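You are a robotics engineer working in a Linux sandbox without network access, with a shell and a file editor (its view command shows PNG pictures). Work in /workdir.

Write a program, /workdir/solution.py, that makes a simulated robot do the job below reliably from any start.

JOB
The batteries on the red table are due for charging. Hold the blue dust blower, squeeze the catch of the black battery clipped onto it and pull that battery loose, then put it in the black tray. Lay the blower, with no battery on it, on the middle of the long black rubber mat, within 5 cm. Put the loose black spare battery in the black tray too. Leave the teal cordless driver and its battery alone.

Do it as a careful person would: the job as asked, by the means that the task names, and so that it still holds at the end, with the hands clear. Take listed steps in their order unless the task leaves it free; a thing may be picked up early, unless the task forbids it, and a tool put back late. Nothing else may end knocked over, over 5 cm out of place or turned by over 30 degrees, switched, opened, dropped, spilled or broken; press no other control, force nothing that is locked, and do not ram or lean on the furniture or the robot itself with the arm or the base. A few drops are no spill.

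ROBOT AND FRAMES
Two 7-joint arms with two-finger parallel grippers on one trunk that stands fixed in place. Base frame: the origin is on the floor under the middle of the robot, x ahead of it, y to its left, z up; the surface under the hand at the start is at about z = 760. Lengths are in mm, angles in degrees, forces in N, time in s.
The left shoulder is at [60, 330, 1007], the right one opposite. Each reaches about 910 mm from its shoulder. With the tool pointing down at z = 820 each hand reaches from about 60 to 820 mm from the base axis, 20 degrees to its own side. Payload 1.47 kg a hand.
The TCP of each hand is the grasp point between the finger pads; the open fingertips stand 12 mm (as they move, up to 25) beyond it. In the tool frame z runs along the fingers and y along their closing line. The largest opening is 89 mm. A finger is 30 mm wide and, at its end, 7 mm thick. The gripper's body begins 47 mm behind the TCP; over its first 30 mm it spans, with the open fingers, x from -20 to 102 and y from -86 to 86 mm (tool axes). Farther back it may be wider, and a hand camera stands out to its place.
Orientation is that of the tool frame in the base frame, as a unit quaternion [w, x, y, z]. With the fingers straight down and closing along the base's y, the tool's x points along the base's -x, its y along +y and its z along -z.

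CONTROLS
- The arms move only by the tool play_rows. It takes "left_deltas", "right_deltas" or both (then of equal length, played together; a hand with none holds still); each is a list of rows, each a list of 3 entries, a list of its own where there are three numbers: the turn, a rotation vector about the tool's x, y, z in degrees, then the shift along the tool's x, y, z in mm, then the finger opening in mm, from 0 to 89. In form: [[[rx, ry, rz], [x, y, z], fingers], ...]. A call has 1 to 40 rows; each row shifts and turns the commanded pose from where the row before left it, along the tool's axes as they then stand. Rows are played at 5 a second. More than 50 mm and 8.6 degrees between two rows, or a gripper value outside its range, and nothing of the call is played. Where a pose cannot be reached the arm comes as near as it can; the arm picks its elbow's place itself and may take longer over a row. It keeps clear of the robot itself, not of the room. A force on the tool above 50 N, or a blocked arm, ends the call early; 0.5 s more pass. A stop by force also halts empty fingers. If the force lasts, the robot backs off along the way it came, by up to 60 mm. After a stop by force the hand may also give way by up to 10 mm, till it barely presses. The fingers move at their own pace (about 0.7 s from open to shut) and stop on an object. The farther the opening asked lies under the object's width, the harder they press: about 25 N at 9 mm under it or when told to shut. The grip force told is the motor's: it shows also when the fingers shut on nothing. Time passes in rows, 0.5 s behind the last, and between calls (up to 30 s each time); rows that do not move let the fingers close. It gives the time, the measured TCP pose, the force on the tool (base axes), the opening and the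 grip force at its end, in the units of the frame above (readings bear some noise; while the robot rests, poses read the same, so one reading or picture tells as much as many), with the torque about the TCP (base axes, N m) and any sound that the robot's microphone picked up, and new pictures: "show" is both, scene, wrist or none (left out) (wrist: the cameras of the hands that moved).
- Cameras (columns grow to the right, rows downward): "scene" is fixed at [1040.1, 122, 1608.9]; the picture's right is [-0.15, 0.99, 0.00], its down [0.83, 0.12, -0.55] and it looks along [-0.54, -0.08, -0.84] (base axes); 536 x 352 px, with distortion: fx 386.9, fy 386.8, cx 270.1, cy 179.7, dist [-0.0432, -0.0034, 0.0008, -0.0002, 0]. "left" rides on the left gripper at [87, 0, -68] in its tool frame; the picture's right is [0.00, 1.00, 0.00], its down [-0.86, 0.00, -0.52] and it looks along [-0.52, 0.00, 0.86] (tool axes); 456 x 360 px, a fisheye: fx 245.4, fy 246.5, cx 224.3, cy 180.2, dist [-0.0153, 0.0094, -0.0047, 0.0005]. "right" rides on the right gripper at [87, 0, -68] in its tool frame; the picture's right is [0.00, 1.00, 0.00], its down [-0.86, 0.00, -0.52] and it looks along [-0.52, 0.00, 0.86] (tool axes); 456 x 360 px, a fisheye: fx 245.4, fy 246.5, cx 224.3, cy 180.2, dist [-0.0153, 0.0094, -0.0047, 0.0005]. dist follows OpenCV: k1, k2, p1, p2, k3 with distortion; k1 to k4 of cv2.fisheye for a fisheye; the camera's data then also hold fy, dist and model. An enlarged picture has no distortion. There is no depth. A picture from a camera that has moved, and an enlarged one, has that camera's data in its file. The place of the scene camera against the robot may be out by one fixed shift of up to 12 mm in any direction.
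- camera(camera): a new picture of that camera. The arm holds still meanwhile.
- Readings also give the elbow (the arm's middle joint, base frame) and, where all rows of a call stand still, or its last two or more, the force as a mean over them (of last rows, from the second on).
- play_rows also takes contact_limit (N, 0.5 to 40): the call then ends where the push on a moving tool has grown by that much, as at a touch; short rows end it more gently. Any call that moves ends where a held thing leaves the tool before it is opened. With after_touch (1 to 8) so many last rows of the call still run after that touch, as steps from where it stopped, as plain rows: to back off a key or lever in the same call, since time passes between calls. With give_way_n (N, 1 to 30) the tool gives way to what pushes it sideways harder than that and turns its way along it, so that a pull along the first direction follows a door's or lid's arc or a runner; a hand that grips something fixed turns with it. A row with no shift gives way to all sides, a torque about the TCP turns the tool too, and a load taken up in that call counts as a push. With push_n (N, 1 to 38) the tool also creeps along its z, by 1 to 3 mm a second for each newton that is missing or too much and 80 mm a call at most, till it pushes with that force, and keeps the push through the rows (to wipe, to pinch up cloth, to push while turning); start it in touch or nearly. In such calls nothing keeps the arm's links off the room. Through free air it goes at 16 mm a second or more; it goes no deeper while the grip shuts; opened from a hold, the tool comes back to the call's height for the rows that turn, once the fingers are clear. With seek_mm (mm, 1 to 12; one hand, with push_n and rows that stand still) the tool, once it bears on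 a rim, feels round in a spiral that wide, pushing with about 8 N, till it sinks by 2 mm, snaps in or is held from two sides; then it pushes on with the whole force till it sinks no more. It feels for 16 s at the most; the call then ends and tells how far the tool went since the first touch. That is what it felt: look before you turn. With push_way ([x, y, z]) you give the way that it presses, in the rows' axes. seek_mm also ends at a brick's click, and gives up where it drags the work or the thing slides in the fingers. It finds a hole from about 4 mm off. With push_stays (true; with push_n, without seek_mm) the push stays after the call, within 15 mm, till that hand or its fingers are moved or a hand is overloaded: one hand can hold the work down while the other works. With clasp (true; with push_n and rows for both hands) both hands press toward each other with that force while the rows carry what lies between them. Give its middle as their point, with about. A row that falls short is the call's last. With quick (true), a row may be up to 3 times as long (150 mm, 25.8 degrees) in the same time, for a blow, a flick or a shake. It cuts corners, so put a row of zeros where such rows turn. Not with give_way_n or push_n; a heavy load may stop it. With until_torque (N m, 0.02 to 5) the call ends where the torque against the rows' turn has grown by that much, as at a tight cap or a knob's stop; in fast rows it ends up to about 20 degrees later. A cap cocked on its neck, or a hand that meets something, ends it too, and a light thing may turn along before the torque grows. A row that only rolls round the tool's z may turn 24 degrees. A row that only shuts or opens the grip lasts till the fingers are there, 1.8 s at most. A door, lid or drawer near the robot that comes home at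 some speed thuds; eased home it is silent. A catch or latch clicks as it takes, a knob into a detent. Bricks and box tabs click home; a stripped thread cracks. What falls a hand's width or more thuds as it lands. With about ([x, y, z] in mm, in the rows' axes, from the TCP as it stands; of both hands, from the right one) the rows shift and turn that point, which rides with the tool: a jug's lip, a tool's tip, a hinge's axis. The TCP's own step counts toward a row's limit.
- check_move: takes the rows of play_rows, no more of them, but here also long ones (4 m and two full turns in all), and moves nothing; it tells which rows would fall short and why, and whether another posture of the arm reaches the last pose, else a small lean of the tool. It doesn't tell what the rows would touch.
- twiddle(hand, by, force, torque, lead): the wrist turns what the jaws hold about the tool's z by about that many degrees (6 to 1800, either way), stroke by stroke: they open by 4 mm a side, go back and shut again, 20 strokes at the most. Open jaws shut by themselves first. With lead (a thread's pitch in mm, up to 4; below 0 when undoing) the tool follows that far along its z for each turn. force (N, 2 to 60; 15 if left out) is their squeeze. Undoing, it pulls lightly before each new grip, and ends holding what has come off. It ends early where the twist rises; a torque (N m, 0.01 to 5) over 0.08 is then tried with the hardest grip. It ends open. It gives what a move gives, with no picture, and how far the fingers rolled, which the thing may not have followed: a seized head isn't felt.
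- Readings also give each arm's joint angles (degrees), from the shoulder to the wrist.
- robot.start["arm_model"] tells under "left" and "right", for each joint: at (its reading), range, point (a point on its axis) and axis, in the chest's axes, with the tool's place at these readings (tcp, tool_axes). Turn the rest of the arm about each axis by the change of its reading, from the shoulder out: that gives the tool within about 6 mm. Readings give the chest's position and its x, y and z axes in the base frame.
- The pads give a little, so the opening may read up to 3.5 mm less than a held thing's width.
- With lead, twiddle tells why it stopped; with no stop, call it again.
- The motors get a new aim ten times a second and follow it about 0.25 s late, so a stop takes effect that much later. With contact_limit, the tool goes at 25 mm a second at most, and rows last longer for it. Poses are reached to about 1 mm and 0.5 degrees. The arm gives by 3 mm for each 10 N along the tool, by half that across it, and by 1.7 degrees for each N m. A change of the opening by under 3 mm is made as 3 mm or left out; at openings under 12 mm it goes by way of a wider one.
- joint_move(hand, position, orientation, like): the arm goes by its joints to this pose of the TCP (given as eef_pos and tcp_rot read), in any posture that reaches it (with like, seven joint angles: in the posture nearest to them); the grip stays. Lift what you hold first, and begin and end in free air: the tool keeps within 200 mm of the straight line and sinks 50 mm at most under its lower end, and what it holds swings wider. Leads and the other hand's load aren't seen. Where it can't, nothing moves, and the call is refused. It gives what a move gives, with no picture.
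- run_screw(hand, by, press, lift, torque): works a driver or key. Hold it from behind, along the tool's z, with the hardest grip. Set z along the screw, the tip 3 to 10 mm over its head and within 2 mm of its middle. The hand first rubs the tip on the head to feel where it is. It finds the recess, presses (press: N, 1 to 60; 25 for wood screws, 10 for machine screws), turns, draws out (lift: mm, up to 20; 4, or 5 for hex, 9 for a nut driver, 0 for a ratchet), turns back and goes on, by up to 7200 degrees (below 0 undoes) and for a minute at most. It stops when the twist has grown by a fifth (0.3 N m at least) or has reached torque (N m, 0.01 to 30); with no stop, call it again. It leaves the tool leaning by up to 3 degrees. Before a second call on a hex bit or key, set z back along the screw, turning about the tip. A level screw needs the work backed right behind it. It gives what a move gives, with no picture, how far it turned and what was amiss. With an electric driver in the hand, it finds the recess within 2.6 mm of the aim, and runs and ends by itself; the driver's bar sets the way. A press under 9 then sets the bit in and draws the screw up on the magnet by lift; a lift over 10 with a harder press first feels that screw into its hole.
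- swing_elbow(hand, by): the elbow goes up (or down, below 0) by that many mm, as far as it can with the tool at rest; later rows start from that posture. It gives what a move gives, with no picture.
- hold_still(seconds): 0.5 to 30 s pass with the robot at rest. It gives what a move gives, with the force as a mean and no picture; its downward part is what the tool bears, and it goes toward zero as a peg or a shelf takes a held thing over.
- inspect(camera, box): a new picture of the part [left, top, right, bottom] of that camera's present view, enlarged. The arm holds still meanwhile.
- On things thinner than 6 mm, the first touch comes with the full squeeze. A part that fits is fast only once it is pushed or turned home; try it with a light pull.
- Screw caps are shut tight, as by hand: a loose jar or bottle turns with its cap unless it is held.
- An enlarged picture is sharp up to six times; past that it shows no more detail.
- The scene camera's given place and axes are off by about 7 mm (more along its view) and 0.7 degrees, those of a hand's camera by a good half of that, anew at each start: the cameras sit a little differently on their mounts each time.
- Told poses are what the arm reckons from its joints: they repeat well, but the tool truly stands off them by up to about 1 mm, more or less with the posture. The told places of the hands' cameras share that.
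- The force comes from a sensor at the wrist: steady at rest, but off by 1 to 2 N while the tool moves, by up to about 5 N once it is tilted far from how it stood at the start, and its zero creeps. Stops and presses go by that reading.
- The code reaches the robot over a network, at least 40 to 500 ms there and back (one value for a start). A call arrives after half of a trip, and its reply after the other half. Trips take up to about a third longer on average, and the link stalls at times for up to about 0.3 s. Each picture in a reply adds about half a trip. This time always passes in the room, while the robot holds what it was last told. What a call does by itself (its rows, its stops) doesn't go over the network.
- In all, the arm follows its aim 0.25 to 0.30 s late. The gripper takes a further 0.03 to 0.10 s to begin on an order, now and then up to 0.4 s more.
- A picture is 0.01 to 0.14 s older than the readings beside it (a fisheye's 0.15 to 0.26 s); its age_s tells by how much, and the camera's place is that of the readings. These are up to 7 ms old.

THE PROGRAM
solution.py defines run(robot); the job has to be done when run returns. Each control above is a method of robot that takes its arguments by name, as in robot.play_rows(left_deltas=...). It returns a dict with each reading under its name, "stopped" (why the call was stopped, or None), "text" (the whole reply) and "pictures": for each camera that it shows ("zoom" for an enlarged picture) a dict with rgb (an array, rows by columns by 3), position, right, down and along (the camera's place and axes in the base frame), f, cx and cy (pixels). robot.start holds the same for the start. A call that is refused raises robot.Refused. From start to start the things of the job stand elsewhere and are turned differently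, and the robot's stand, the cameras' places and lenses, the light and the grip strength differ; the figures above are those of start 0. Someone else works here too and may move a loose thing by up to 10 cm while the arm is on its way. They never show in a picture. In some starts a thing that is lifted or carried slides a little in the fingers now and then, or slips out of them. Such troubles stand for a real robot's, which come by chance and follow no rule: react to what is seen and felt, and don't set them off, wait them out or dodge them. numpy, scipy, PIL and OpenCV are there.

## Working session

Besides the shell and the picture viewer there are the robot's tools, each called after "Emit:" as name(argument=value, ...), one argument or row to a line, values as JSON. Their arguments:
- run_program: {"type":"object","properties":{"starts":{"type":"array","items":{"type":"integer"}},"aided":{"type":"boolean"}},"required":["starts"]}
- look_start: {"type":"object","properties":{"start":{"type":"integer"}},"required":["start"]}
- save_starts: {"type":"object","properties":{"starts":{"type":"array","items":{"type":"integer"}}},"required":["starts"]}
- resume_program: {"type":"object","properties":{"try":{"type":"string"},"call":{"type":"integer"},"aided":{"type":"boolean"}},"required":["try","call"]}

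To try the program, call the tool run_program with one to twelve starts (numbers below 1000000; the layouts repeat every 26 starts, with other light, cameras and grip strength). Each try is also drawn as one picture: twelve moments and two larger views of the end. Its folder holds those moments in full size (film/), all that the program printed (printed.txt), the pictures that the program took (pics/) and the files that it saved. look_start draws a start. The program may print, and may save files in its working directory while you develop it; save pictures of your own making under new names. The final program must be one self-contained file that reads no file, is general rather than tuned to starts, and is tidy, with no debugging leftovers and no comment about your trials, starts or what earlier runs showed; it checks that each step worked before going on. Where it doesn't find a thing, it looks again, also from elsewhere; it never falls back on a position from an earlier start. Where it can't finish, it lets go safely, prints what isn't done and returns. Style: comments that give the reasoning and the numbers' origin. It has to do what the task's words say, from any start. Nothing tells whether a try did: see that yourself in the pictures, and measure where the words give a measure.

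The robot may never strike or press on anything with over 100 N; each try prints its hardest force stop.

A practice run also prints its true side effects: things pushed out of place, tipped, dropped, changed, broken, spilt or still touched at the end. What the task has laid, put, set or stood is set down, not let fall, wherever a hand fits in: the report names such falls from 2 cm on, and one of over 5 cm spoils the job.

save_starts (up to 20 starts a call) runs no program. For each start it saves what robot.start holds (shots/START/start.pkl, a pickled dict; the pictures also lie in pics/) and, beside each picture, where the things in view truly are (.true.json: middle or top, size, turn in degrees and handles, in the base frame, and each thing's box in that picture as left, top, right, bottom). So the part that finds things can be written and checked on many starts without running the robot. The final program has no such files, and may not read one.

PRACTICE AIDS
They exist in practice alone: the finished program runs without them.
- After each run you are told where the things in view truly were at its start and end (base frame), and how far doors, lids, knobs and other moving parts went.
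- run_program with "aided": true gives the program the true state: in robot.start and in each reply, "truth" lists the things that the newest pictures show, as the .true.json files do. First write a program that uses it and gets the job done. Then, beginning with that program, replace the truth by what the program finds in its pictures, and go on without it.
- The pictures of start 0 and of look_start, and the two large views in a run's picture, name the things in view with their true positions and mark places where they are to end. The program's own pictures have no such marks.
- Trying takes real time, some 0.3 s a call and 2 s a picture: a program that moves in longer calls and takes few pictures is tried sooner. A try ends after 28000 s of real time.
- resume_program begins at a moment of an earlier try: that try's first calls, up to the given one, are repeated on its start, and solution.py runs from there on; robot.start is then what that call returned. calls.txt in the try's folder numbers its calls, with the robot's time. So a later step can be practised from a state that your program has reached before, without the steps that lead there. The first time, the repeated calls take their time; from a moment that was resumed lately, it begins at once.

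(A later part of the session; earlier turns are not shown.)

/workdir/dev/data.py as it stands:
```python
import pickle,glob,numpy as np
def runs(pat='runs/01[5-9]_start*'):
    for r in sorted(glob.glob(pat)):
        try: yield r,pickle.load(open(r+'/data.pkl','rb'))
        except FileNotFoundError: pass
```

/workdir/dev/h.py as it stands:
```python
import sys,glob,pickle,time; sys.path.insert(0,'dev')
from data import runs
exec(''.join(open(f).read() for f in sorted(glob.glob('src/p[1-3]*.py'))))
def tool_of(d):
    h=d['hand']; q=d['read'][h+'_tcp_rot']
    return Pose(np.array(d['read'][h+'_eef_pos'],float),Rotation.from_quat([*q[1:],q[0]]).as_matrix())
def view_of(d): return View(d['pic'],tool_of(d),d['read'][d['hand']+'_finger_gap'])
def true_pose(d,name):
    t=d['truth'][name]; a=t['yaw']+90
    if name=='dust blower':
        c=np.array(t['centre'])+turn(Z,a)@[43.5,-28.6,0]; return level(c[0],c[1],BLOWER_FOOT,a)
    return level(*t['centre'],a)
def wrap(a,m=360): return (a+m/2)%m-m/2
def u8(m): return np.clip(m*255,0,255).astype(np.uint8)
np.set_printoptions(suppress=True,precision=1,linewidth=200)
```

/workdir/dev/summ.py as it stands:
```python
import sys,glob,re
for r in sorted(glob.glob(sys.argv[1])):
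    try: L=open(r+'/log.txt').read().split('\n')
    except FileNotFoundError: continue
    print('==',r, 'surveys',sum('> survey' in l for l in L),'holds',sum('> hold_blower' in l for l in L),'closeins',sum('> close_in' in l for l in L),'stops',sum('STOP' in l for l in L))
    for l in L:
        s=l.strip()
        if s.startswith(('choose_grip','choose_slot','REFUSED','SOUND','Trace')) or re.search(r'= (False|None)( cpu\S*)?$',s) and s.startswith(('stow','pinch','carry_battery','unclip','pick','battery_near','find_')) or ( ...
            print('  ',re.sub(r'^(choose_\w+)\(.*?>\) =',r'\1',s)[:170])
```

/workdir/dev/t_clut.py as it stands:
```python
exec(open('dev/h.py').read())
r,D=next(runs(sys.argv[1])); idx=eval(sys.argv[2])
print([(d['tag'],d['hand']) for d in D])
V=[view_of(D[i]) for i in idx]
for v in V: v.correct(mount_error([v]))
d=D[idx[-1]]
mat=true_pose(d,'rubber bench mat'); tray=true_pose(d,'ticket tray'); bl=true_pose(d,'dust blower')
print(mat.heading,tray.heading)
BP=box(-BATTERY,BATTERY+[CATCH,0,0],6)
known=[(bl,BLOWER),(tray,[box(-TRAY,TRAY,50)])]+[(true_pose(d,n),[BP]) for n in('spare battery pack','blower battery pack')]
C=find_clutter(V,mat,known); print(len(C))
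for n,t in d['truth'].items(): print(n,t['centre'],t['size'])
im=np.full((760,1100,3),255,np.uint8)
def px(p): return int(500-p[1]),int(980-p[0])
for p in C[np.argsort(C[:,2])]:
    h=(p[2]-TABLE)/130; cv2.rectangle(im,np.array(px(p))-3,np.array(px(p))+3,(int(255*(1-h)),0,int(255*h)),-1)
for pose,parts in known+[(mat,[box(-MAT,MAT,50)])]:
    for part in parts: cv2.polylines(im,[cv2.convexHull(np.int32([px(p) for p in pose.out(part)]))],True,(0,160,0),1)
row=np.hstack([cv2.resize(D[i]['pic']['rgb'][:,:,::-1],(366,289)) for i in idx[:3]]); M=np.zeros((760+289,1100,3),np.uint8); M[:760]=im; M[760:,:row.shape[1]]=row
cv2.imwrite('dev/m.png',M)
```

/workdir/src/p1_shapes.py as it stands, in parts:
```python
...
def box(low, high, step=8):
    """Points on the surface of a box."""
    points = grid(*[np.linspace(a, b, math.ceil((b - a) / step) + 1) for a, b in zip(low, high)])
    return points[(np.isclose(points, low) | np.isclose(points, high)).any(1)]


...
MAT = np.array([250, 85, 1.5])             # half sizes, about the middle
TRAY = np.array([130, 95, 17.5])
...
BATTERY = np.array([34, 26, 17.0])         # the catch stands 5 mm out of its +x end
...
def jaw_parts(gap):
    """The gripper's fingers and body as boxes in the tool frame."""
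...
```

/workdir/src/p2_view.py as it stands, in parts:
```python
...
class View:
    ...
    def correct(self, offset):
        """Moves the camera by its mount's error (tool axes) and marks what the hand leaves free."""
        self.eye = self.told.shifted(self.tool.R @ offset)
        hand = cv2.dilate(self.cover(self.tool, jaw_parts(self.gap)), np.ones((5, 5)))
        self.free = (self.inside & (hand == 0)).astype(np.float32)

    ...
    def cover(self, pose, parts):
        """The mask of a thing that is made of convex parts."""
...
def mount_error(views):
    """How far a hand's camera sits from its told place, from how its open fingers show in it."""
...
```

Emit:
run_program(
  starts=[4,15,22,3,19,20,25,12,13,5],
  aided=true,
)

```text
start 4: the program ran to its end; ended at 242 s after 95 calls; force stops 0; side effects: none; picture: runs/019_start4/film.png
truly, at the start (base frame, mm): dust blower middle [650.0, 214.0, 836.0], turned -98.0 degrees; blower battery pack middle [700.0, 171.0, 926.0], turned -98.0 degrees; ticket tray top [420.0, -170.0, 763.0], turned -90.0 degrees; rubber bench mat middle [535.0, 165.0, 761.0], turned -86.0 degrees; spare battery pack middle [624.0, -24.0, 777.0], turned 71.0 degrees; ticket tray middle [420.0, -170.0, 777.0], turned -90.0 degrees; spare battery pack release catch middle [589.0, -12.0, 778.0], turned to -0.0 degrees (shut 0.0, open 14.0)
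truly, at the end (base frame, mm): dust blower middle [520.0, 178.0, 836.0], turned -103.0 degrees; blower battery pack middle [374.0, -174.0, 780.0], turned -103.0 degrees; ticket tray top [420.0, -170.0, 763.0], turned -90.0 degrees; rubber bench mat middle [536.0, 165.0, 761.0], turned -86.0 degrees; spare battery pack middle [485.0, -173.0, 780.0], turned 87.0 degrees; axial fan middle [460.0, -370.0, 771.0], turned -75.0 degrees; dust blower trigger middle [573.0, 214.0, 836.0], slid to -0.0 (shut 0.0, open 5.0); loose lamp door middle [400.0, -503.0, 770.0], turned -94.0 degrees; blower battery pack release catch middle [410.0, -183.0, 781.0], turned to -0.0 degrees (shut 0.0, open 14.0); spare battery pack release catch middle [448.0, -171.0, 781.0], turned to -0.0 degrees (shut 0.0, open 14.0); main board middle [600.0, -440.0, 767.0], turned -10.0 degrees; ticket tray middle [420.0, -170.0, 777.0], turned -90.0 degrees; white lamp carton middle [400.0, -630.0, 788.0], turned -94.0 degrees
truly, parts that move: spare battery pack release catch turns from 0 (shut) to 14 (open) degrees: -0 at the start, -0 to -0 on the way, -0 at the end; blower battery pack release catch turns from 0 (shut) to 14 (open) degrees: -0 at the start, -0 to 13.8 on the way, -0 at the end; dust blower trigger slides from 0 (shut) to 5 (open) mm: -0 at the start, -0 to -0 on the way, -0 at the end

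start 15: the program ran to its end; ended at 287 s after 112 calls; force stops 0; side effects: none; picture: runs/019_start15/film.png
truly, at the start (base frame, mm): dust blower middle [650.0, 214.0, 836.0], turned -98.0 degrees; blower battery pack middle [700.0, 171.0, 926.0], turned -98.0 degrees; ticket tray top [420.0, -170.0, 763.0], turned -90.0 degrees; rubber bench mat middle [535.0, 165.0, 761.0], turned -86.0 degrees; spare battery pack middle [458.0, -7.0, 777.0], turned -82.0 degrees; ticket tray middle [420.0, -170.0, 777.0], turned -90.0 degrees; spare battery pack release catch middle [494.0, -2.0, 778.0], turned to -0.0 degrees (shut 0.0, open 14.0); axial fan middle [460.0, -370.0, 771.0], turned -75.0 degrees
truly, at the end (base frame, mm): dust blower middle [515.0, 181.0, 836.0], turned -102.0 degrees; blower battery pack middle [371.0, -167.0, 780.0], turned -103.0 degrees; ticket tray top [420.0, -170.0, 763.0], turned -90.0 degrees; rubber bench mat middle [536.0, 166.0, 761.0], turned -86.0 degrees; spare battery pack middle [482.0, -166.0, 780.0], turned -96.0 degrees; dust blower trigger middle [568.0, 218.0, 836.0], slid to -0.0 (shut 0.0, open 5.0); axial fan middle [460.0, -370.0, 771.0], turned -75.0 degrees; loose lamp door middle [400.0, -503.0, 770.0], turned -94.0 degrees; blower battery pack release catch middle [407.0, -175.0, 781.0], turned to -0.0 degrees (shut 0.0, open 14.0); main board middle [600.0, -440.0, 767.0], turned -10.0 degrees; spare battery pack release catch middle [519.0, -170.0, 781.0], turned to -0.0 degrees (shut 0.0, open 14.0); ticket tray middle [420.0, -170.0, 777.0], turned -90.0 degrees; white lamp carton middle [400.0, -630.0, 788.0], turned -94.0 degrees
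truly, parts that move: spare battery pack release catch turns from 0 (shut) to 14 (open) degrees: -0 at the start, -0 to -0 on the way, -0 at the end; blower battery pack release catch turns from 0 (shut) to 14 (open) degrees: -0 at the start, -0 to 13.5 on the way, -0 at the end; dust blower trigger slides from 0 (shut) to 5 (open) mm: -0 at the start, -0 to -0 on the way, -0 at the end

start 22: the program ran to its end; ended at 230 s after 84 calls; force stops 0; side effects: none; picture: runs/019_start22/film.png
truly, at the start (base frame, mm): dust blower middle [700.0, 164.0, 836.0], turned -98.0 degrees; blower battery pack middle [750.0, 121.0, 926.0], turned -98.0 degrees; ticket tray top [470.0, -220.0, 763.0], turned -90.0 degrees; rubber bench mat middle [585.0, 115.0, 761.0], turned -86.0 degrees; spare battery pack middle [649.0, -35.0, 777.0], turned -65.0 degrees; ticket tray middle [470.0, -220.0, 777.0], turned -90.0 degrees
truly, at the end (base frame, mm): dust blower middle [561.0, 132.0, 836.0], turned -105.0 degrees; blower battery pack middle [420.0, -220.0, 780.0], turned -105.0 degrees; ticket tray top [470.0, -220.0, 763.0], turned -90.0 degrees; rubber bench mat middle [585.0, 115.0, 761.0], turned -86.0 degrees; spare battery pack middle [535.0, -220.0, 780.0], turned -81.0 degrees; axial fan middle [510.0, -420.0, 771.0], turned -75.0 degrees; blower battery pack release catch middle [455.0, -230.0, 781.0], turned to -0.0 degrees (shut 0.0, open 14.0); ticket tray middle [470.0, -220.0, 777.0], turned -90.0 degrees; loose lamp door middle [450.0, -553.0, 770.0], turned -94.0 degrees; dust blower trigger middle [615.0, 167.0, 836.0], slid to -0.0 (shut 0.0, open 5.0); spare battery pack release catch middle [571.0, -214.0, 781.0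], turned to -0.0 degrees (shut 0.0, open 14.0)
truly, parts that move: blower battery pack release catch turns from 0 (shut) to 14 (open) degrees: -0 at the start, -0 to 14 on the way, -0 at the end; dust blower trigger slides from 0 (shut) to 5 (open) mm: -0 at the start, -0 to -0 on the way, -0 at the end; spare battery pack release catch turns from 0 (shut) to 14 (open) degrees: -0 at the start, -0 to -0 on the way, -0 at the end

start 3: the program ran to its end; ended at 229 s after 84 calls; force stops 0; side effects: none; picture: runs/019_start3/film.png
truly, at the start (base frame, mm): dust blower middle [650.0, 164.0, 836.0], turned -98.0 degrees; blower battery pack middle [700.0, 121.0, 926.0], turned -98.0 degrees; ticket tray top [420.0, -220.0, 763.0], turned -90.0 degrees; rubber bench mat middle [535.0, 115.0, 761.0], turned -86.0 degrees; spare battery pack middle [648.0, -60.0, 777.0], turned -66.0 degrees; ticket tray middle [420.0, -220.0, 777.0], turned -90.0 degrees; axial fan middle [460.0, -420.0, 771.0], turned -75.0 degrees; spare battery pack release catch middle [682.0, -45.0, 778.0], turned to -0.0 degrees (shut 0.0, open 14.0)
truly, at the end (base frame, mm): dust blower middle [518.0, 134.0, 836.0], turned -106.0 degrees; blower battery pack middle [375.0, -222.0, 780.0], turned -106.0 degrees; ticket tray top [420.0, -220.0, 763.0], turned -90.0 degrees; rubber bench mat middle [535.0, 115.0, 761.0], turned -86.0 degrees; spare battery pack middle [486.0, -218.0, 780.0], turned -96.0 degrees; axial fan middle [460.0, -420.0, 771.0], turned -75.0 degrees; blower battery pack release catch middle [411.0, -232.0, 781.0], turned to -0.0 degrees (shut 0.0, open 14.0); dust blower trigger middle [573.0, 167.0, 836.0], slid to -0.0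 (shut 0.0, open 5.0); spare battery pack release catch middle [522.0, -222.0, 781.0], turned to -0.0 degrees (shut 0.0, open 14.0); ticket tray middle [420.0, -220.0, 777.0], turned -90.0 degrees; loose lamp door middle [400.0, -553.0, 770.0], turned -94.0 degrees; main board middle [600.0, -490.0, 767.0], turned -10.0 degrees
truly, parts that move: spare battery pack release catch turns from 0 (shut) to 14 (open) degrees: -0 at the start, -0 to -0 on the way, -0 at the end; blower battery pack release catch turns from 0 (shut) to 14 (open) degrees: -0 at the start, -0 to 14 on the way, -0 at the end; dust blower trigger slides from 0 (shut) to 5 (open) mm: -0 at the start, -0 to -0 on the way, -0 at the end

start 19: the program ran to its end; ended at 232 s after 85 calls; force stops 0; side effects: none; picture: runs/019_start19/film.png
truly, at the start (base frame, mm): dust blower middle [650.0, 214.0, 836.0], turned -98.0 degrees; blower battery pack middle [700.0, 171.0, 926.0], turned -98.0 degrees; ticket tray top [420.0, -170.0, 763.0], turned -90.0 degrees; rubber bench mat middle [535.0, 165.0, 761.0], turned -86.0 degrees; spare battery pack middle [439.0, 10.0, 777.0], turned 89.0 degrees; spare battery pack release catch middle [402.0, 11.0, 778.0], turned to -0.0 degrees (shut 0.0, open 14.0); ticket tray middle [420.0, -170.0, 777.0], turned -90.0 degrees; dust blower trigger middle [700.0, 254.0, 836.0], slid to -0.0 (shut 0.0, open 5.0); blower battery pack release catch middle [737.0, 166.0, 927.0], turned to -0.0 degrees (shut 0.0, open 14.0); axial fan middle [460.0, -370.0, 771.0], turned -75.0 degrees
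truly, at the end (base frame, mm): dust blower middle [520.0, 183.0, 836.0], turned -104.0 degrees; blower battery pack middle [374.0, -172.0, 780.0], turned -105.0 degrees; ticket tray top [420.0, -170.0, 763.0], turned -90.0 degrees; rubber bench mat middle [535.0, 165.0, 761.0], turned -86.0 degrees; spare battery pack middle [486.0, -167.0, 780.0], turned 125.0 degrees; axial fan middle [460.0, -370.0, 771.0], turned -75.0 degrees; dust blower trigger middle [574.0, 218.0, 836.0], slid to -0.0 (shut 0.0, open 5.0); loose lamp door middle [400.0, -503.0, 770.0], turned -94.0 degrees; spare battery pack release catch middle [456.0, -188.0, 781.0], turned to -0.0 degrees (shut 0.0, open 14.0); blower battery pack release catch middle [409.0, -181.0, 781.0], turned to -0.0 degrees (shut 0.0, open 14.0); main board middle [600.0, -440.0, 767.0], turned -10.0 degrees; ticket tray middle [420.0, -170.0, 777.0], turned -90.0 degrees; white lamp carton middle [400.0, -630.0, 788.0], turned -94.0 degrees
truly, parts that move: spare battery pack release catch turns from 0 (shut) to 14 (open) degrees: -0 at the start, -0 to -0 on the way, -0 at the end; dust blower trigger slides from 0 (shut) to 5 (open) mm: -0 at the start, -0 to -0 on the way, -0 at the end; blower battery pack release catch turns from 0 (shut) to 14 (open) degrees: -0 at the start, -0 to 14 on the way, -0 at the end

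start 20: the program ran to its end; ended at 225 s after 85 calls; force stops 0; side effects: none; picture: runs/019_start20/film.png
truly, at the start (base frame, mm): dust blower middle [700.0, 214.0, 836.0], turned -98.0 degrees; blower battery pack middle [750.0, 171.0, 926.0], turned -98.0 degrees; ticket tray top [470.0, -170.0, 763.0], turned -90.0 degrees; rubber bench mat middle [585.0, 165.0, 761.0], turned -86.0 degrees; spare battery pack middle [449.0, -9.0, 777.0], turned -26.0 degrees; spare battery pack release catch middle [465.0, 24.0, 778.0], turned to -0.0 degrees (shut 0.0, open 14.0); ticket tray middle [470.0, -170.0, 777.0], turned -90.0 degrees; axial fan middle [510.0, -370.0, 771.0], turned -75.0 degrees
truly, at the end (base frame, mm): dust blower middle [572.0, 183.0, 836.0], turned -104.0 degrees; blower battery pack middle [417.0, -174.0, 780.0], turned -105.0 degrees; ticket tray top [470.0, -170.0, 763.0], turned -90.0 degrees; rubber bench mat middle [586.0, 166.0, 761.0], turned -86.0 degrees; spare battery pack middle [527.0, -171.0, 780.0], turned -86.0 degrees; axial fan middle [510.0, -370.0, 771.0], turned -75.0 degrees; loose lamp door middle [450.0, -503.0, 770.0], turned -94.0 degrees; dust blower trigger middle [626.0, 217.0, 836.0], slid to -0.0 (shut 0.0, open 5.0); blower battery pack release catch middle [452.0, -183.0, 781.0], turned to -0.0 degrees (shut 0.0, open 14.0); ticket tray middle [470.0, -170.0, 777.0], turned -90.0 degrees; white lamp carton middle [450.0, -630.0, 788.0], turned -94.0 degrees; spare battery pack release catch middle [563.0, -169.0, 781.0], turned to -0.0 degrees (shut 0.0, open 14.0); main board middle [650.0, -440.0, 767.0], turned -10.0 degrees
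truly, parts that move: spare battery pack release catch turns from 0 (shut) to 14 (open) degrees: -0 at the start, -0 to -0 on the way, -0 at the end; blower battery pack release catch turns from 0 (shut) to 14 (open) degrees: -0 at the start, -0 to 13.4 on the way, -0 at the end; dust blower trigger slides from 0 (shut) to 5 (open) mm: -0 at the start, -0 to -0 on the way, -0 at the end

start 25: the program ran to its end; ended at 223 s after 84 calls; force stops 0; side effects: none; picture: runs/019_start25/film.png
truly, at the start (base frame, mm): dust blower middle [750.0, 264.0, 836.0], turned -98.0 degrees; blower battery pack middle [800.0, 221.0, 926.0], turned -98.0 degrees; ticket tray top [520.0, -120.0, 763.0], turned -90.0 degrees; rubber bench mat middle [635.0, 215.0, 761.0], turned -86.0 degrees; spare battery pack middle [710.0, 62.0, 777.0], turned -133.0 degrees; ticket tray middle [520.0, -120.0, 777.0], turned -90.0 degrees
truly, at the end (base frame, mm): dust blower middle [622.0, 235.0, 836.0], turned -103.0 degrees; blower battery pack middle [472.0, -117.0, 780.0], turned -104.0 degrees; ticket tray top [520.0, -120.0, 763.0], turned -90.0 degrees; rubber bench mat middle [635.0, 215.0, 761.0], turned -86.0 degrees; spare battery pack middle [584.0, -116.0, 780.0], turned -88.0 degrees; loose lamp door middle [500.0, -453.0, 770.0], turned -94.0 degrees; axial fan middle [560.0, -320.0, 771.0], turned -75.0 degrees; dust blower trigger middle [675.0, 271.0, 836.0], slid to -0.0 (shut 0.0, open 5.0); white lamp carton middle [500.0, -580.0, 788.0], turned -94.0 degrees
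truly, parts that move: blower battery pack release catch turns from 0 (shut) to 14 (open) degrees: -0 at the start, -0 to 14 on the way, -0 at the end; dust blower trigger slides from 0 (shut) to 5 (open) mm: -0 at the start, -0 to -0 on the way, -0 at the end; spare battery pack release catch turns from 0 (shut) to 14 (open) degrees: -0 at the start, -0 to -0 on the way, -0 at the end

start 12: the program ran to its end; ended at 250 s after 96 calls; force stops 0; side effects: none; picture: runs/019_start12/film.png
truly, at the start (base frame, mm): dust blower middle [700.0, 214.0, 836.0], turned -98.0 degrees; blower battery pack middle [750.0, 171.0, 926.0], turned -98.0 degrees; ticket tray top [470.0, -170.0, 763.0], turned -90.0 degrees; rubber bench mat middle [585.0, 165.0, 761.0], turned -86.0 degrees; spare battery pack middle [729.0, 18.0, 777.0], turned 179.0 degrees; ticket tray middle [470.0, -170.0, 777.0], turned -90.0 degrees; axial fan middle [510.0, -370.0, 771.0], turned -75.0 degrees
truly, at the end (base frame, mm): dust blower middle [571.0, 174.0, 836.0], turned -104.0 degrees; blower battery pack middle [420.0, -178.0, 780.0], turned -106.0 degrees; ticket tray top [470.0, -170.0, 763.0], turned -90.0 degrees; rubber bench mat middle [586.0, 165.0, 761.0], turned -86.0 degrees; spare battery pack middle [531.0, -175.0, 780.0], turned 89.0 degrees; axial fan middle [510.0, -370.0, 771.0], turned -75.0 degrees; loose lamp door middle [450.0, -503.0, 770.0], turned -94.0 degrees; dust blower trigger middle [625.0, 209.0, 836.0], slid to -0.0 (shut 0.0, open 5.0); blower battery pack release catch middle [456.0, -187.0, 781.0], turned to -0.0 degrees (shut 0.0, open 14.0); spare battery pack release catch middle [495.0, -174.0, 781.0],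 turned to -0.0 degrees (shut 0.0, open 14.0); ticket tray middle [470.0, -170.0, 777.0], turned -90.0 degrees; white lamp carton middle [450.0, -630.0, 788.0], turned -94.0 degrees; main board middle [650.0, -440.0, 767.0], turned -10.0 degrees
truly, parts that move: blower battery pack release catch turns from 0 (shut) to 14 (open) degrees: -0 at the start, -0 to 14 on the way, -0 at the end; dust blower trigger slides from 0 (shut) to 5 (open) mm: -0 at the start, -0 to -0 on the way, -0 at the end; spare battery pack release catch turns from 0 (shut) to 14 (open) degrees: -0 at the start, -0 to -0 on the way, -0 at the end

start 13: the program ran to its end; ended at 222 s after 84 calls; force stops 0; side effects: none; picture: runs/019_start13/film.png
truly, at the start (base frame, mm): dust blower middle [750.0, 264.0, 836.0], turned -98.0 degrees; blower battery pack middle [800.0, 221.0, 926.0], turned -98.0 degrees; ticket tray top [520.0, -120.0, 763.0], turned -90.0 degrees; rubber bench mat middle [635.0, 215.0, 761.0], turned -86.0 degrees; spare battery pack middle [786.0, 29.0, 777.0], turned 79.0 degrees; ticket tray middle [520.0, -120.0, 777.0], turned -90.0 degrees
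truly, at the end (base frame, mm): dust blower middle [618.0, 233.0, 836.0], turned -104.0 degrees; blower battery pack middle [469.0, -121.0, 780.0], turned -104.0 degrees; ticket tray top [520.0, -120.0, 763.0], turned -90.0 degrees; rubber bench mat middle [635.0, 215.0, 761.0], turned -86.0 degrees; spare battery pack middle [583.0, -118.0, 780.0], turned 82.0 degrees; loose lamp door middle [500.0, -453.0, 770.0], turned -94.0 degrees; axial fan middle [560.0, -320.0, 771.0], turned -75.0 degrees; dust blower trigger middle [672.0, 268.0, 836.0], slid to -0.0 (shut 0.0, open 5.0); white lamp carton middle [500.0, -580.0, 788.0], turned -94.0 degrees
truly, parts that move: blower battery pack release catch turns from 0 (shut) to 14 (open) degrees: -0 at the start, -0 to 13.6 on the way, -0 at the end; dust blower trigger slides from 0 (shut) to 5 (open) mm: -0 at the start, -0 to -0 on the way, -0 at the end; spare battery pack release catch turns from 0 (shut) to 14 (open) degrees: -0 at the start, -0 to -0 on the way, -0 at the end

start 5: the program ran to its end; ended at 264 s after 93 calls; force stops 0; side effects: none; picture: runs/019_start5/film.png
truly, at the start (base frame, mm): dust blower middle [700.0, 264.0, 836.0], turned -98.0 degrees; blower battery pack middle [750.0, 221.0, 926.0], turned -98.0 degrees; ticket tray top [470.0, -120.0, 763.0], turned -90.0 degrees; rubber bench mat middle [585.0, 215.0, 761.0], turned -86.0 degrees; spare battery pack middle [459.0, 30.0, 777.0], turned 171.0 degrees; spare battery pack release catch middle [453.0, -6.0, 778.0], turned to -0.0 degrees (shut 0.0, open 14.0); ticket tray middle [470.0, -120.0, 777.0], turned -90.0 degrees; axial fan middle [510.0, -320.0, 771.0], turned -75.0 degrees
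truly, at the end (base frame, mm): dust blower middle [568.0, 236.0, 836.0], turned -104.0 degrees; blower battery pack middle [421.0, -121.0, 780.0], turned -105.0 degrees; ticket tray top [470.0, -120.0, 763.0], turned -90.0 degrees; rubber bench mat middle [585.0, 215.0, 761.0], turned -86.0 degrees; spare battery pack middle [536.0, -120.0, 780.0], turned 108.0 degrees; dust blower trigger middle [622.0, 271.0, 836.0], slid to -0.0 (shut 0.0, open 5.0); loose lamp door middle [450.0, -453.0, 770.0], turned -94.0 degrees; axial fan middle [510.0, -320.0, 771.0], turned -75.0 degrees; white lamp carton middle [450.0, -580.0, 788.0], turned -94.0 degrees; main board middle [650.0, -390.0, 767.0], turned -10.0 degrees; blower battery pack release catch middle [456.0, -131.0, 781.0], turned to -0.0 degrees (shut 0.0, open 14.0)
truly, parts that move: spare battery pack release catch turns from 0 (shut) to 14 (open) degrees: -0 at the start, -0 to -0 on the way, -0 at the end; blower battery pack release catch turns from 0 (shut) to 14 (open) degrees: -0 at the start, -0 to 14 on the way, -0 at the end; dust blower trigger slides from 0 (shut) to 5 (open) mm: -0 at the start, -0 to -0 on the way, -0 at the end
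```

```bash
cd /workdir; python dev/summ.py 'runs/019*' | cut -c1-150; cat runs/019*/printed.txt
```

```text
== runs/019_start12 surveys 3 holds 2 closeins 2 stops 4
   choose_slot <421.6 -175.7 780.0 h-16.3 z>
   choose_grip [right, Grip(<726.2 6.8 795.3 h90.1 z[-0.0, 0.5, -0.87]> w52), [16.4, 63.5, 6.7, 53.4, 27.2, 56.0, -85.2]]
   choose_slot <531.2 -175.8 780.0 h178.9 z>
== runs/019_start13 surveys 3 holds 1 closeins 2 stops 3
   choose_slot <472.1 -119.4 780.0 h-14.5 z>
   choose_grip [right, Grip(<775.0 27.9 801.0 h-13.6 z[0.52, 0.09, -0.85]> w52), [37.2, 62.5, -15.3, 62.6, 2.1, 26.0, 42.3]]
   choose_slot <581.8 -118.8 780.0 h171.5 z>
== runs/019_start15 surveys 4 holds 2 closeins 3 stops 5
   choose_slot <375.1 -166.6 780.0 h-12.4 z>
   choose_grip [right, Grip(<462.2 -7.7 801.0 h8.8 z[-0.52, 0.13, -0.85]> w52), [25.0, 38.5, 5.6, 91.6, 19.0, 74.8, 15.4]]
   battery_near(<462.8 -6.7 778.5 h7.9 z>, 761.5, [<372.9 -162.3 788.0 h-14.5 z[0.26, 0.0, 0.97]>]) = None cpu1.6
   close_in = [None, False] cpu1.8
   pick = None cpu2.3
   choose_grip [right, Grip(<457.6 -6.1 790.8 h9.2 z[0.0, 0.0, -1.0]> w52), [36.9, 22.9, 2.3, 118.4, -1.4, 38.7, 31.0]]
   choose_slot <485.1 -167.8 780.0 h-6.5 z>
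== runs/019_start19 surveys 3 holds 1 closeins 2 stops 3
   choose_slot <374.4 -168.7 780.0 h-14.3 z>
   choose_grip [right, Grip(<433.2 8.8 799.5 h-1.2 z[0.7, 0.19, -0.69]> w52), [47.7, 30.4, 16.4, 138.6, 59.7, -45.6, -8.5]]
   choose_slot <483.6 -169.2 780.0 h-150.0 z>
== runs/019_start20 surveys 3 holds 1 closeins 2 stops 3
   choose_slot <418.0 -170.8 780.0 h-14.9 z>
   choose_grip [right, Grip(<444.8 -8.5 790.8 h64.9 z[0.0, -0.0, -1.0]> w52), [27.3, 21.7, 12.8, 121.1, -7.7, 38.0, -19.6]]
   choose_slot <528.0 -170.8 780.0 h3.6 z>
== runs/019_start22 surveys 3 holds 1 closeins 2 stops 3
   choose_slot <423.5 -219.8 780.0 h-15.2 z>
   choose_grip [right, Grip(<640.8 -37.7 794.9 h24.3 z[0.64, 0.29, -0.71]> w52), [30.2, 38.3, -2.3, 119.9, 4.7, -23.1, -0.4]]
   choose_slot <533.3 -219.3 780.0 h9.7 z>
== runs/019_start25 surveys 3 holds 1 closeins 2 stops 3
   choose_slot <473.9 -116.9 780.0 h-13.4 z>
   choose_grip [right, Grip(<706.2 64.3 800.3 h-42.5 z[0.33, -0.02, -0.94]> w52), [43.0, 61.1, -16.5, 58.2, 3.1, 46.8, 75.8]]
   choose_slot <583.3 -116.6 780.0 h1.7 z>
== runs/019_start3 surveys 3 holds 1 closeins 2 stops 3
   choose_slot <375.4 -220.4 780.0 h-15.8 z>
   choose_grip [right, Grip(<644.2 -60.8 793.9 h26.8 z[0.23, 0.12, -0.97]> w52), [22.7, 36.5, 2.2, 100.7, -1.4, 27.8, -1.5]]
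   choose_slot <485.3 -217.5 780.0 h-5.8 z>
== runs/019_start4 surveys 3 holds 2 closeins 2 stops 5
   choose_slot <375.5 -172.6 780.0 h-13.3 z>
   choose_grip [right, Grip(<623.4 -25.4 790.8 h-19.3 z[0.0, 0.0, -1.0]> w52), [33.3, 44.8, -6.6, 81.8, 5.7, 53.7, 44.4]]
   choose_slot <486.1 -172.6 780.0 h176.7 z>
== runs/019_start5 surveys 3 holds 1 closeins 3 stops 3
   choose_slot <424.7 -120.8 780.0 h-15.1 z>
   choose_grip [right, Grip(<461.2 28.9 790.8 h80.3 z[0.0, 0.0, -1.0]> w52), [27.0, 27.8, 15.9, 111.9, -11.0, 41.7, -30.9]]
   close_in = [<509.2 63.4 778.5 h-101.4 z>, False]
   choose_grip [right, Grip(<509.2 63.4 790.8 h-101.4 z[0.0, 0.0, -1.0]> w52), [39.1, 36.4, 2.5, 96.0, -2.0, 47.6, 143.9]]
   choose_slot <534.3 -121.2 780.0 h-162.7 z>
```

```bash
cd /workdir; grep -n "LOOK\|> survey\|> pick\|spare" runs/019_start19/log.txt | cut -c1-110 | tr -s ' ' | tr '\n' ';'; python dev/t_clut.py 'runs/019_start19' '[8,9,10]' | head -3
```

```text
1:> survey(2);5: TRUTH spare battery pack [439.0, 10.0, 777.0] h179.0 tilt0;10: LOOK 0;18: LOOK 1;24: LOOK 2;36: LOOK 3;67: LOOK 4;73: LOOK 5;76: LOOK 6;102: LOOK 7;123: > survey(2);128: LOOK 8;136: LOOK 9;141: LOOK 10;150: > pick(<440.2 10.8 778.5 h178.8 z>);156: LOOK 11;159: LOOK 12;163: TRUTH spare battery pack [439.0, 10.0, 777.0] h181.0 tilt0;170: TRUTH spare battery pack [441.0, 12.0, 880.0] h184.0 tilt3;172: TRUTH spare battery pack [485.0, -167.0, 820.0] h214.0 tilt3;176: TRUTH spare battery pack [486.0, -166.0, 782.0] h214.0 tilt3;178: TRUTH spare battery pack [486.0, -167.0, 780.0] h215.0 tilt0;182: LOOK 13;187: > survey(2);191: LOOK 14;199: LOOK 15;204: LOOK 16;[('0', 'left'), ('1', 'right'), ('2', 'right'), ('3', 'left'), ('4', 'right'), ('5', 'right'), ('6', 'right'), ('7', 'right'), ('8', 'left'), ('9', 'right'),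 ('10', 'right'), ('11', 'right'), ('12', 'right'), ('13', 'right'), ('14', 'left'), ('15', 'right'), ('16', 'right')]
4.0 0.0
6250
```

View /workdir/dev/m.png

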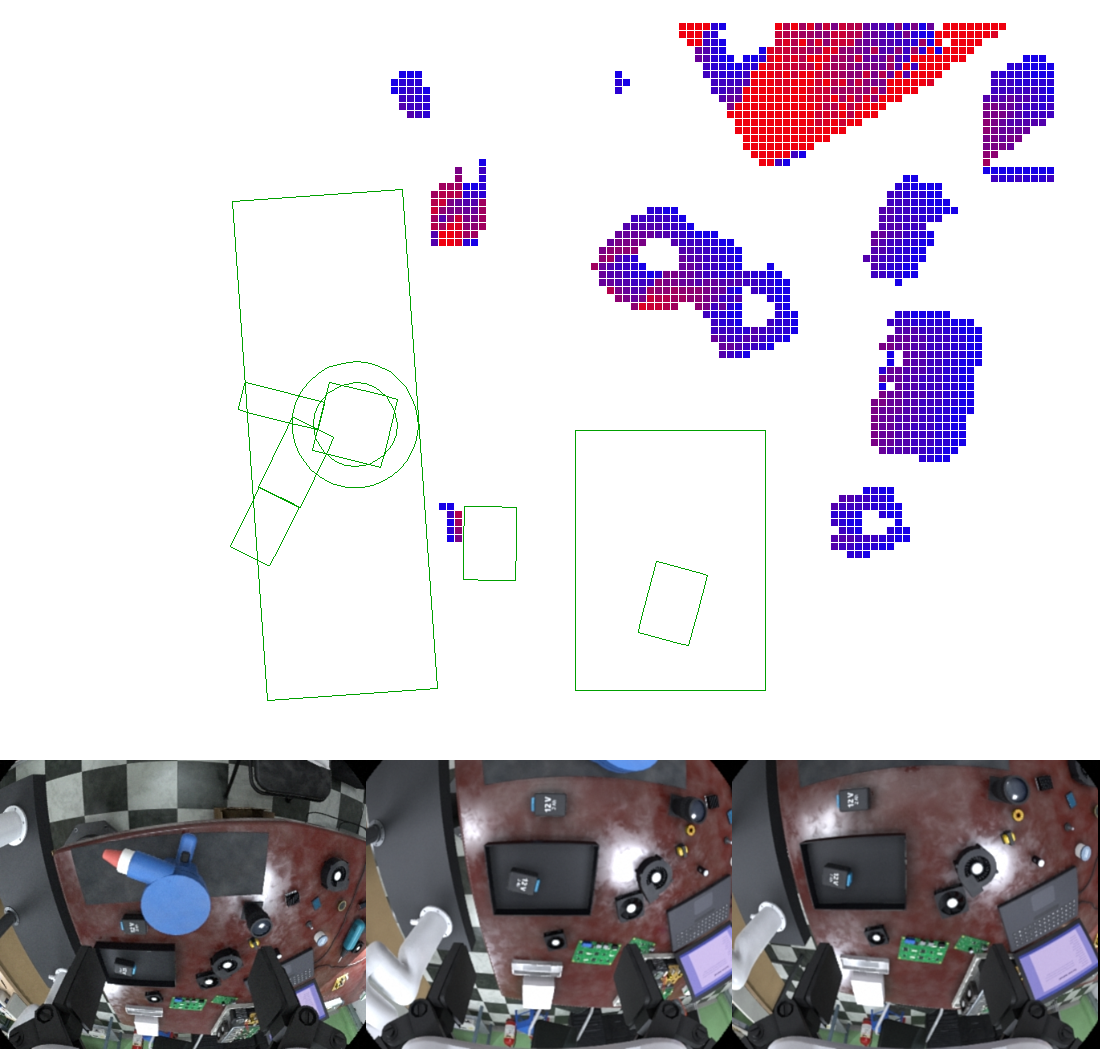

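```bash
cd /workdir; cat > dev/t_tab.py <<'E'
exec(open('dev/h.py').read())
rows=[]
for pat,idx in (('runs/019_start19',[9,10]),('runs/019_start22',[9,10]),('runs/019_start15',[10,11])):
    r,D=next(runs(pat))
    for i in idx:
        v=view_of(D[i]); v.correct(mount_error([v]))
        rgb=D[i]['pic']['rgb']
        sl=np.s_[20:300,130:620]
        lg=np.exp(v.light)
        rows.append(np.hstack([np.dstack([u8(lg/200)]*3)[sl],np.dstack([u8(v.table)]*3)[sl]]))
M=np.vstack([np.hstack(rows[i:i+2]) for i in (0,2,4)])
cv2.imwrite('dev/m.png',cv2.resize(M,None,fx=.8,fy=.8,interpolation=cv2.INTER_AREA))
E
python dev/t_tab.py
```

```text
(no output)
```

View /workdir/dev/m.png

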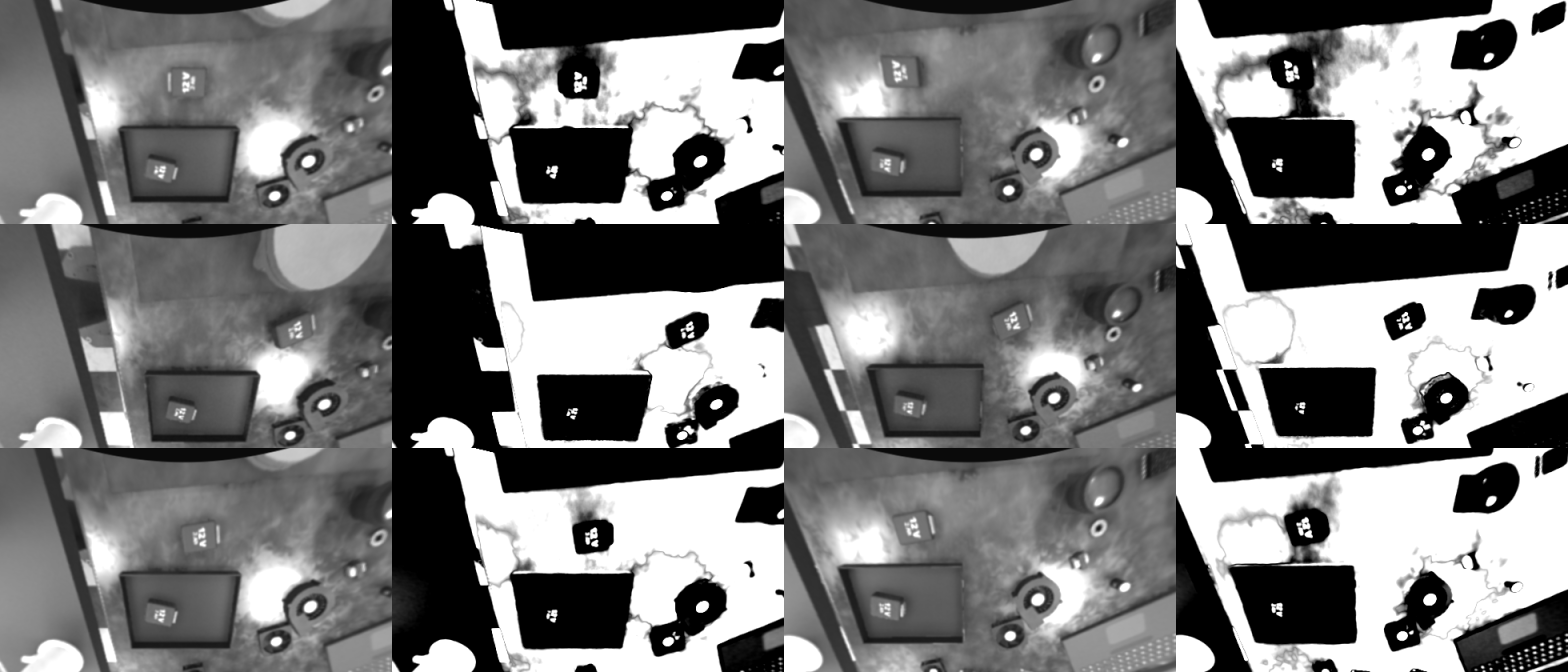

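```bash
cd /workdir; cat > dev/t_wb.py <<'E'
exec(open('dev/h.py').read())
np.set_printoptions(precision=2)
def logs(d):
    v=view_of(d); picture=d['pic']
    lens = [[picture["f"], 0, picture["cx"]], [0, picture["fy"], picture["cy"]], [0, 0, 1]]
    flat = [[v.FOCAL, 0, v.centre[0]], [0, v.FOCAL, v.centre[1]], [0, 0, 1]]
    source = cv2.fisheye.initUndistortRectifyMap(np.array(lens), np.array(picture["dist"], float), np.eye(3), np.array(flat),(v.WIDTH, v.HEIGHT), cv2.CV_32FC1)
    rgb = cv2.remap(cv2.GaussianBlur(picture["rgb"].astype(np.float32), (0, 0), 0.6), *source, cv2.INTER_LINEAR, borderValue=(-1, -1, -1))
    return v,np.log(rgb.clip(0)+8)
out=[]
for r,D in runs('runs/019*'):
    for i in (0,2):
        d=D[i]; v,L=logs(d); red=L[...,0]-L[...,1:].mean(2)
        hand=v.inside&(v.cover(v.tool,jaw_parts(v.gap))>0)
        neutral=v.inside&(np.abs(red)<0.2)
        tray=true_pose(D[2],'ticket tray'); mat=true_pose(d,'rubber bench mat')
        m=(v.cover(tray,[box(-TRAY*.8,TRAY*.8,99)]) if i else v.cover(mat,[box(-MAT*[.8,.8,1],MAT*[-.3,.8,1],99)]))>0
        m&=v.free>0
        sp=true_pose(D[2],'spare battery pack'); ms=v.cover(sp,[box(-BATTERY*.9,BATTERY*.9,99)])>0
        tab=(v.free>0)&(red>0.15)
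        print(r[9:],d['hand'][0],'hand %.2f neutral %.2f | tray/mat'%(np.median(red[hand]),np.median(red[neutral])),np.percentile(red[m],[5,50,95]),'spare',np.percentile(red[ms],[20,50,90]),'table %.2f'%np.median(red[tab]), 'light tray %d spare %d table %d'%tuple(np.exp(np.median(v.light[k])) for k in (m,ms,tab)))
E
python dev/t_wb.py
```

```text
start12 l hand 0.05 neutral 0.04 | tray/mat [-0.02  0.01  0.05] spare [0.01 0.03 0.2 ] table 0.41 light tray 72 spare 71 table 72
start12 r hand 0.10 neutral 0.08 | tray/mat [0.06 0.06 0.07] spare [0.07 0.08 0.36] table 0.43 light tray 66 spare 79 table 79
start13 l hand 0.06 neutral 0.04 | tray/mat [0.   0.03 0.05] spare [0.02 0.03 0.15] table 0.40 light tray 80 spare 102 table 85
start13 r hand 0.03 neutral 0.02 | tray/mat [-0.02 -0.    0.01] spare [-0.01  0.01  0.22] table 0.36 light tray 73 spare 87 table 88
start15 l hand 0.01 neutral -0.00 | tray/mat [-0.05 -0.03  0.  ] spare [-0.04 -0.02  0.17] table 0.36 light tray 95 spare 97 table 98
start15 r hand 0.01 neutral -0.01 | tray/mat [-0.04 -0.03 -0.02] spare [-0.02 -0.02  0.04] table 0.36 light tray 66 spare 83 table 80
start19 l hand -0.04 neutral -0.05 | tray/mat [-0.1  -0.07 -0.04] spare [-0.07 -0.05  0.17] table 0.34 light tray 81 spare 77 table 83
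start19 r hand -0.04 neutral -0.05 | tray/mat [-0.08 -0.07 -0.06] spare [-0.06 -0.06 -0.01] table 0.33 light tray 68 spare 87 table 80
start20 l hand 0.10 neutral 0.08 | tray/mat [0.04 0.06 0.09] spare [-0.05  0.06  0.18] table 0.43 light tray 90 spare 92 table 90
start20 r hand 0.01 neutral -0.00 | tray/mat [-0.03 -0.02 -0.02] spare [-0.02 -0.02  0.2 ] table 0.37 light tray 79 spare 105 table 96
start22 l hand 0.09 neutral 0.08 | tray/mat [0.03 0.06 0.08] spare [0.05 0.06 0.27] table 0.41 light tray 72 spare 72 table 75
start22 r hand 0.07 neutral 0.05 | tray/mat [0.02 0.03 0.04] spare [0.03 0.04 0.15] table 0.42 light tray 67 spare 84 table 77
start25 l hand -0.01 neutral -0.02 | tray/mat [-0.07 -0.05 -0.02] spare [-0.05 -0.04  0.11] table 0.35 light tray 103 spare 114 table 101
start25 r hand -0.01 neutral -0.02 | tray/mat [-0.05 -0.04 -0.02] spare [-0.04 -0.03  0.33] table 0.34 light tray 68 spare 79 table 78
start3 l hand 0.13 neutral 0.12 | tray/mat [0.07 0.1  0.13] spare [0.09 0.12 0.32] table 0.42 light tray 69 spare 69 table 69
start3 r hand 0.05 neutral 0.04 | tray/mat [-0.02  0.02  0.05] spare [0.02 0.03 0.11] table 0.43 light tray 54 spare 72 table 65
start4 l hand -0.05 neutral -0.06 | tray/mat [-0.11 -0.09 -0.06] spare [-0.09 -0.07  0.12] table 0.33 light tray 87 spare 86 table 88
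start4 r hand 0.02 neutral 0.00 | tray/mat [-0.03 -0.02 -0.  ] spare [-0.02 -0.01  0.02] table 0.36 light tray 76 spare 96 table 87
start5 l hand 0.02 neutral 0.01 | tray/mat [-0.04 -0.01  0.02] spare [-0.02 -0.    0.21] table 0.38 light tray 74 spare 73 table 74
start5 r hand -0.03 neutral -0.04 | tray/mat [-0.08 -0.06 -0.04] spare [-0.06 -0.05  0.02] table 0.33 light tray 70 spare 83 table 81
```

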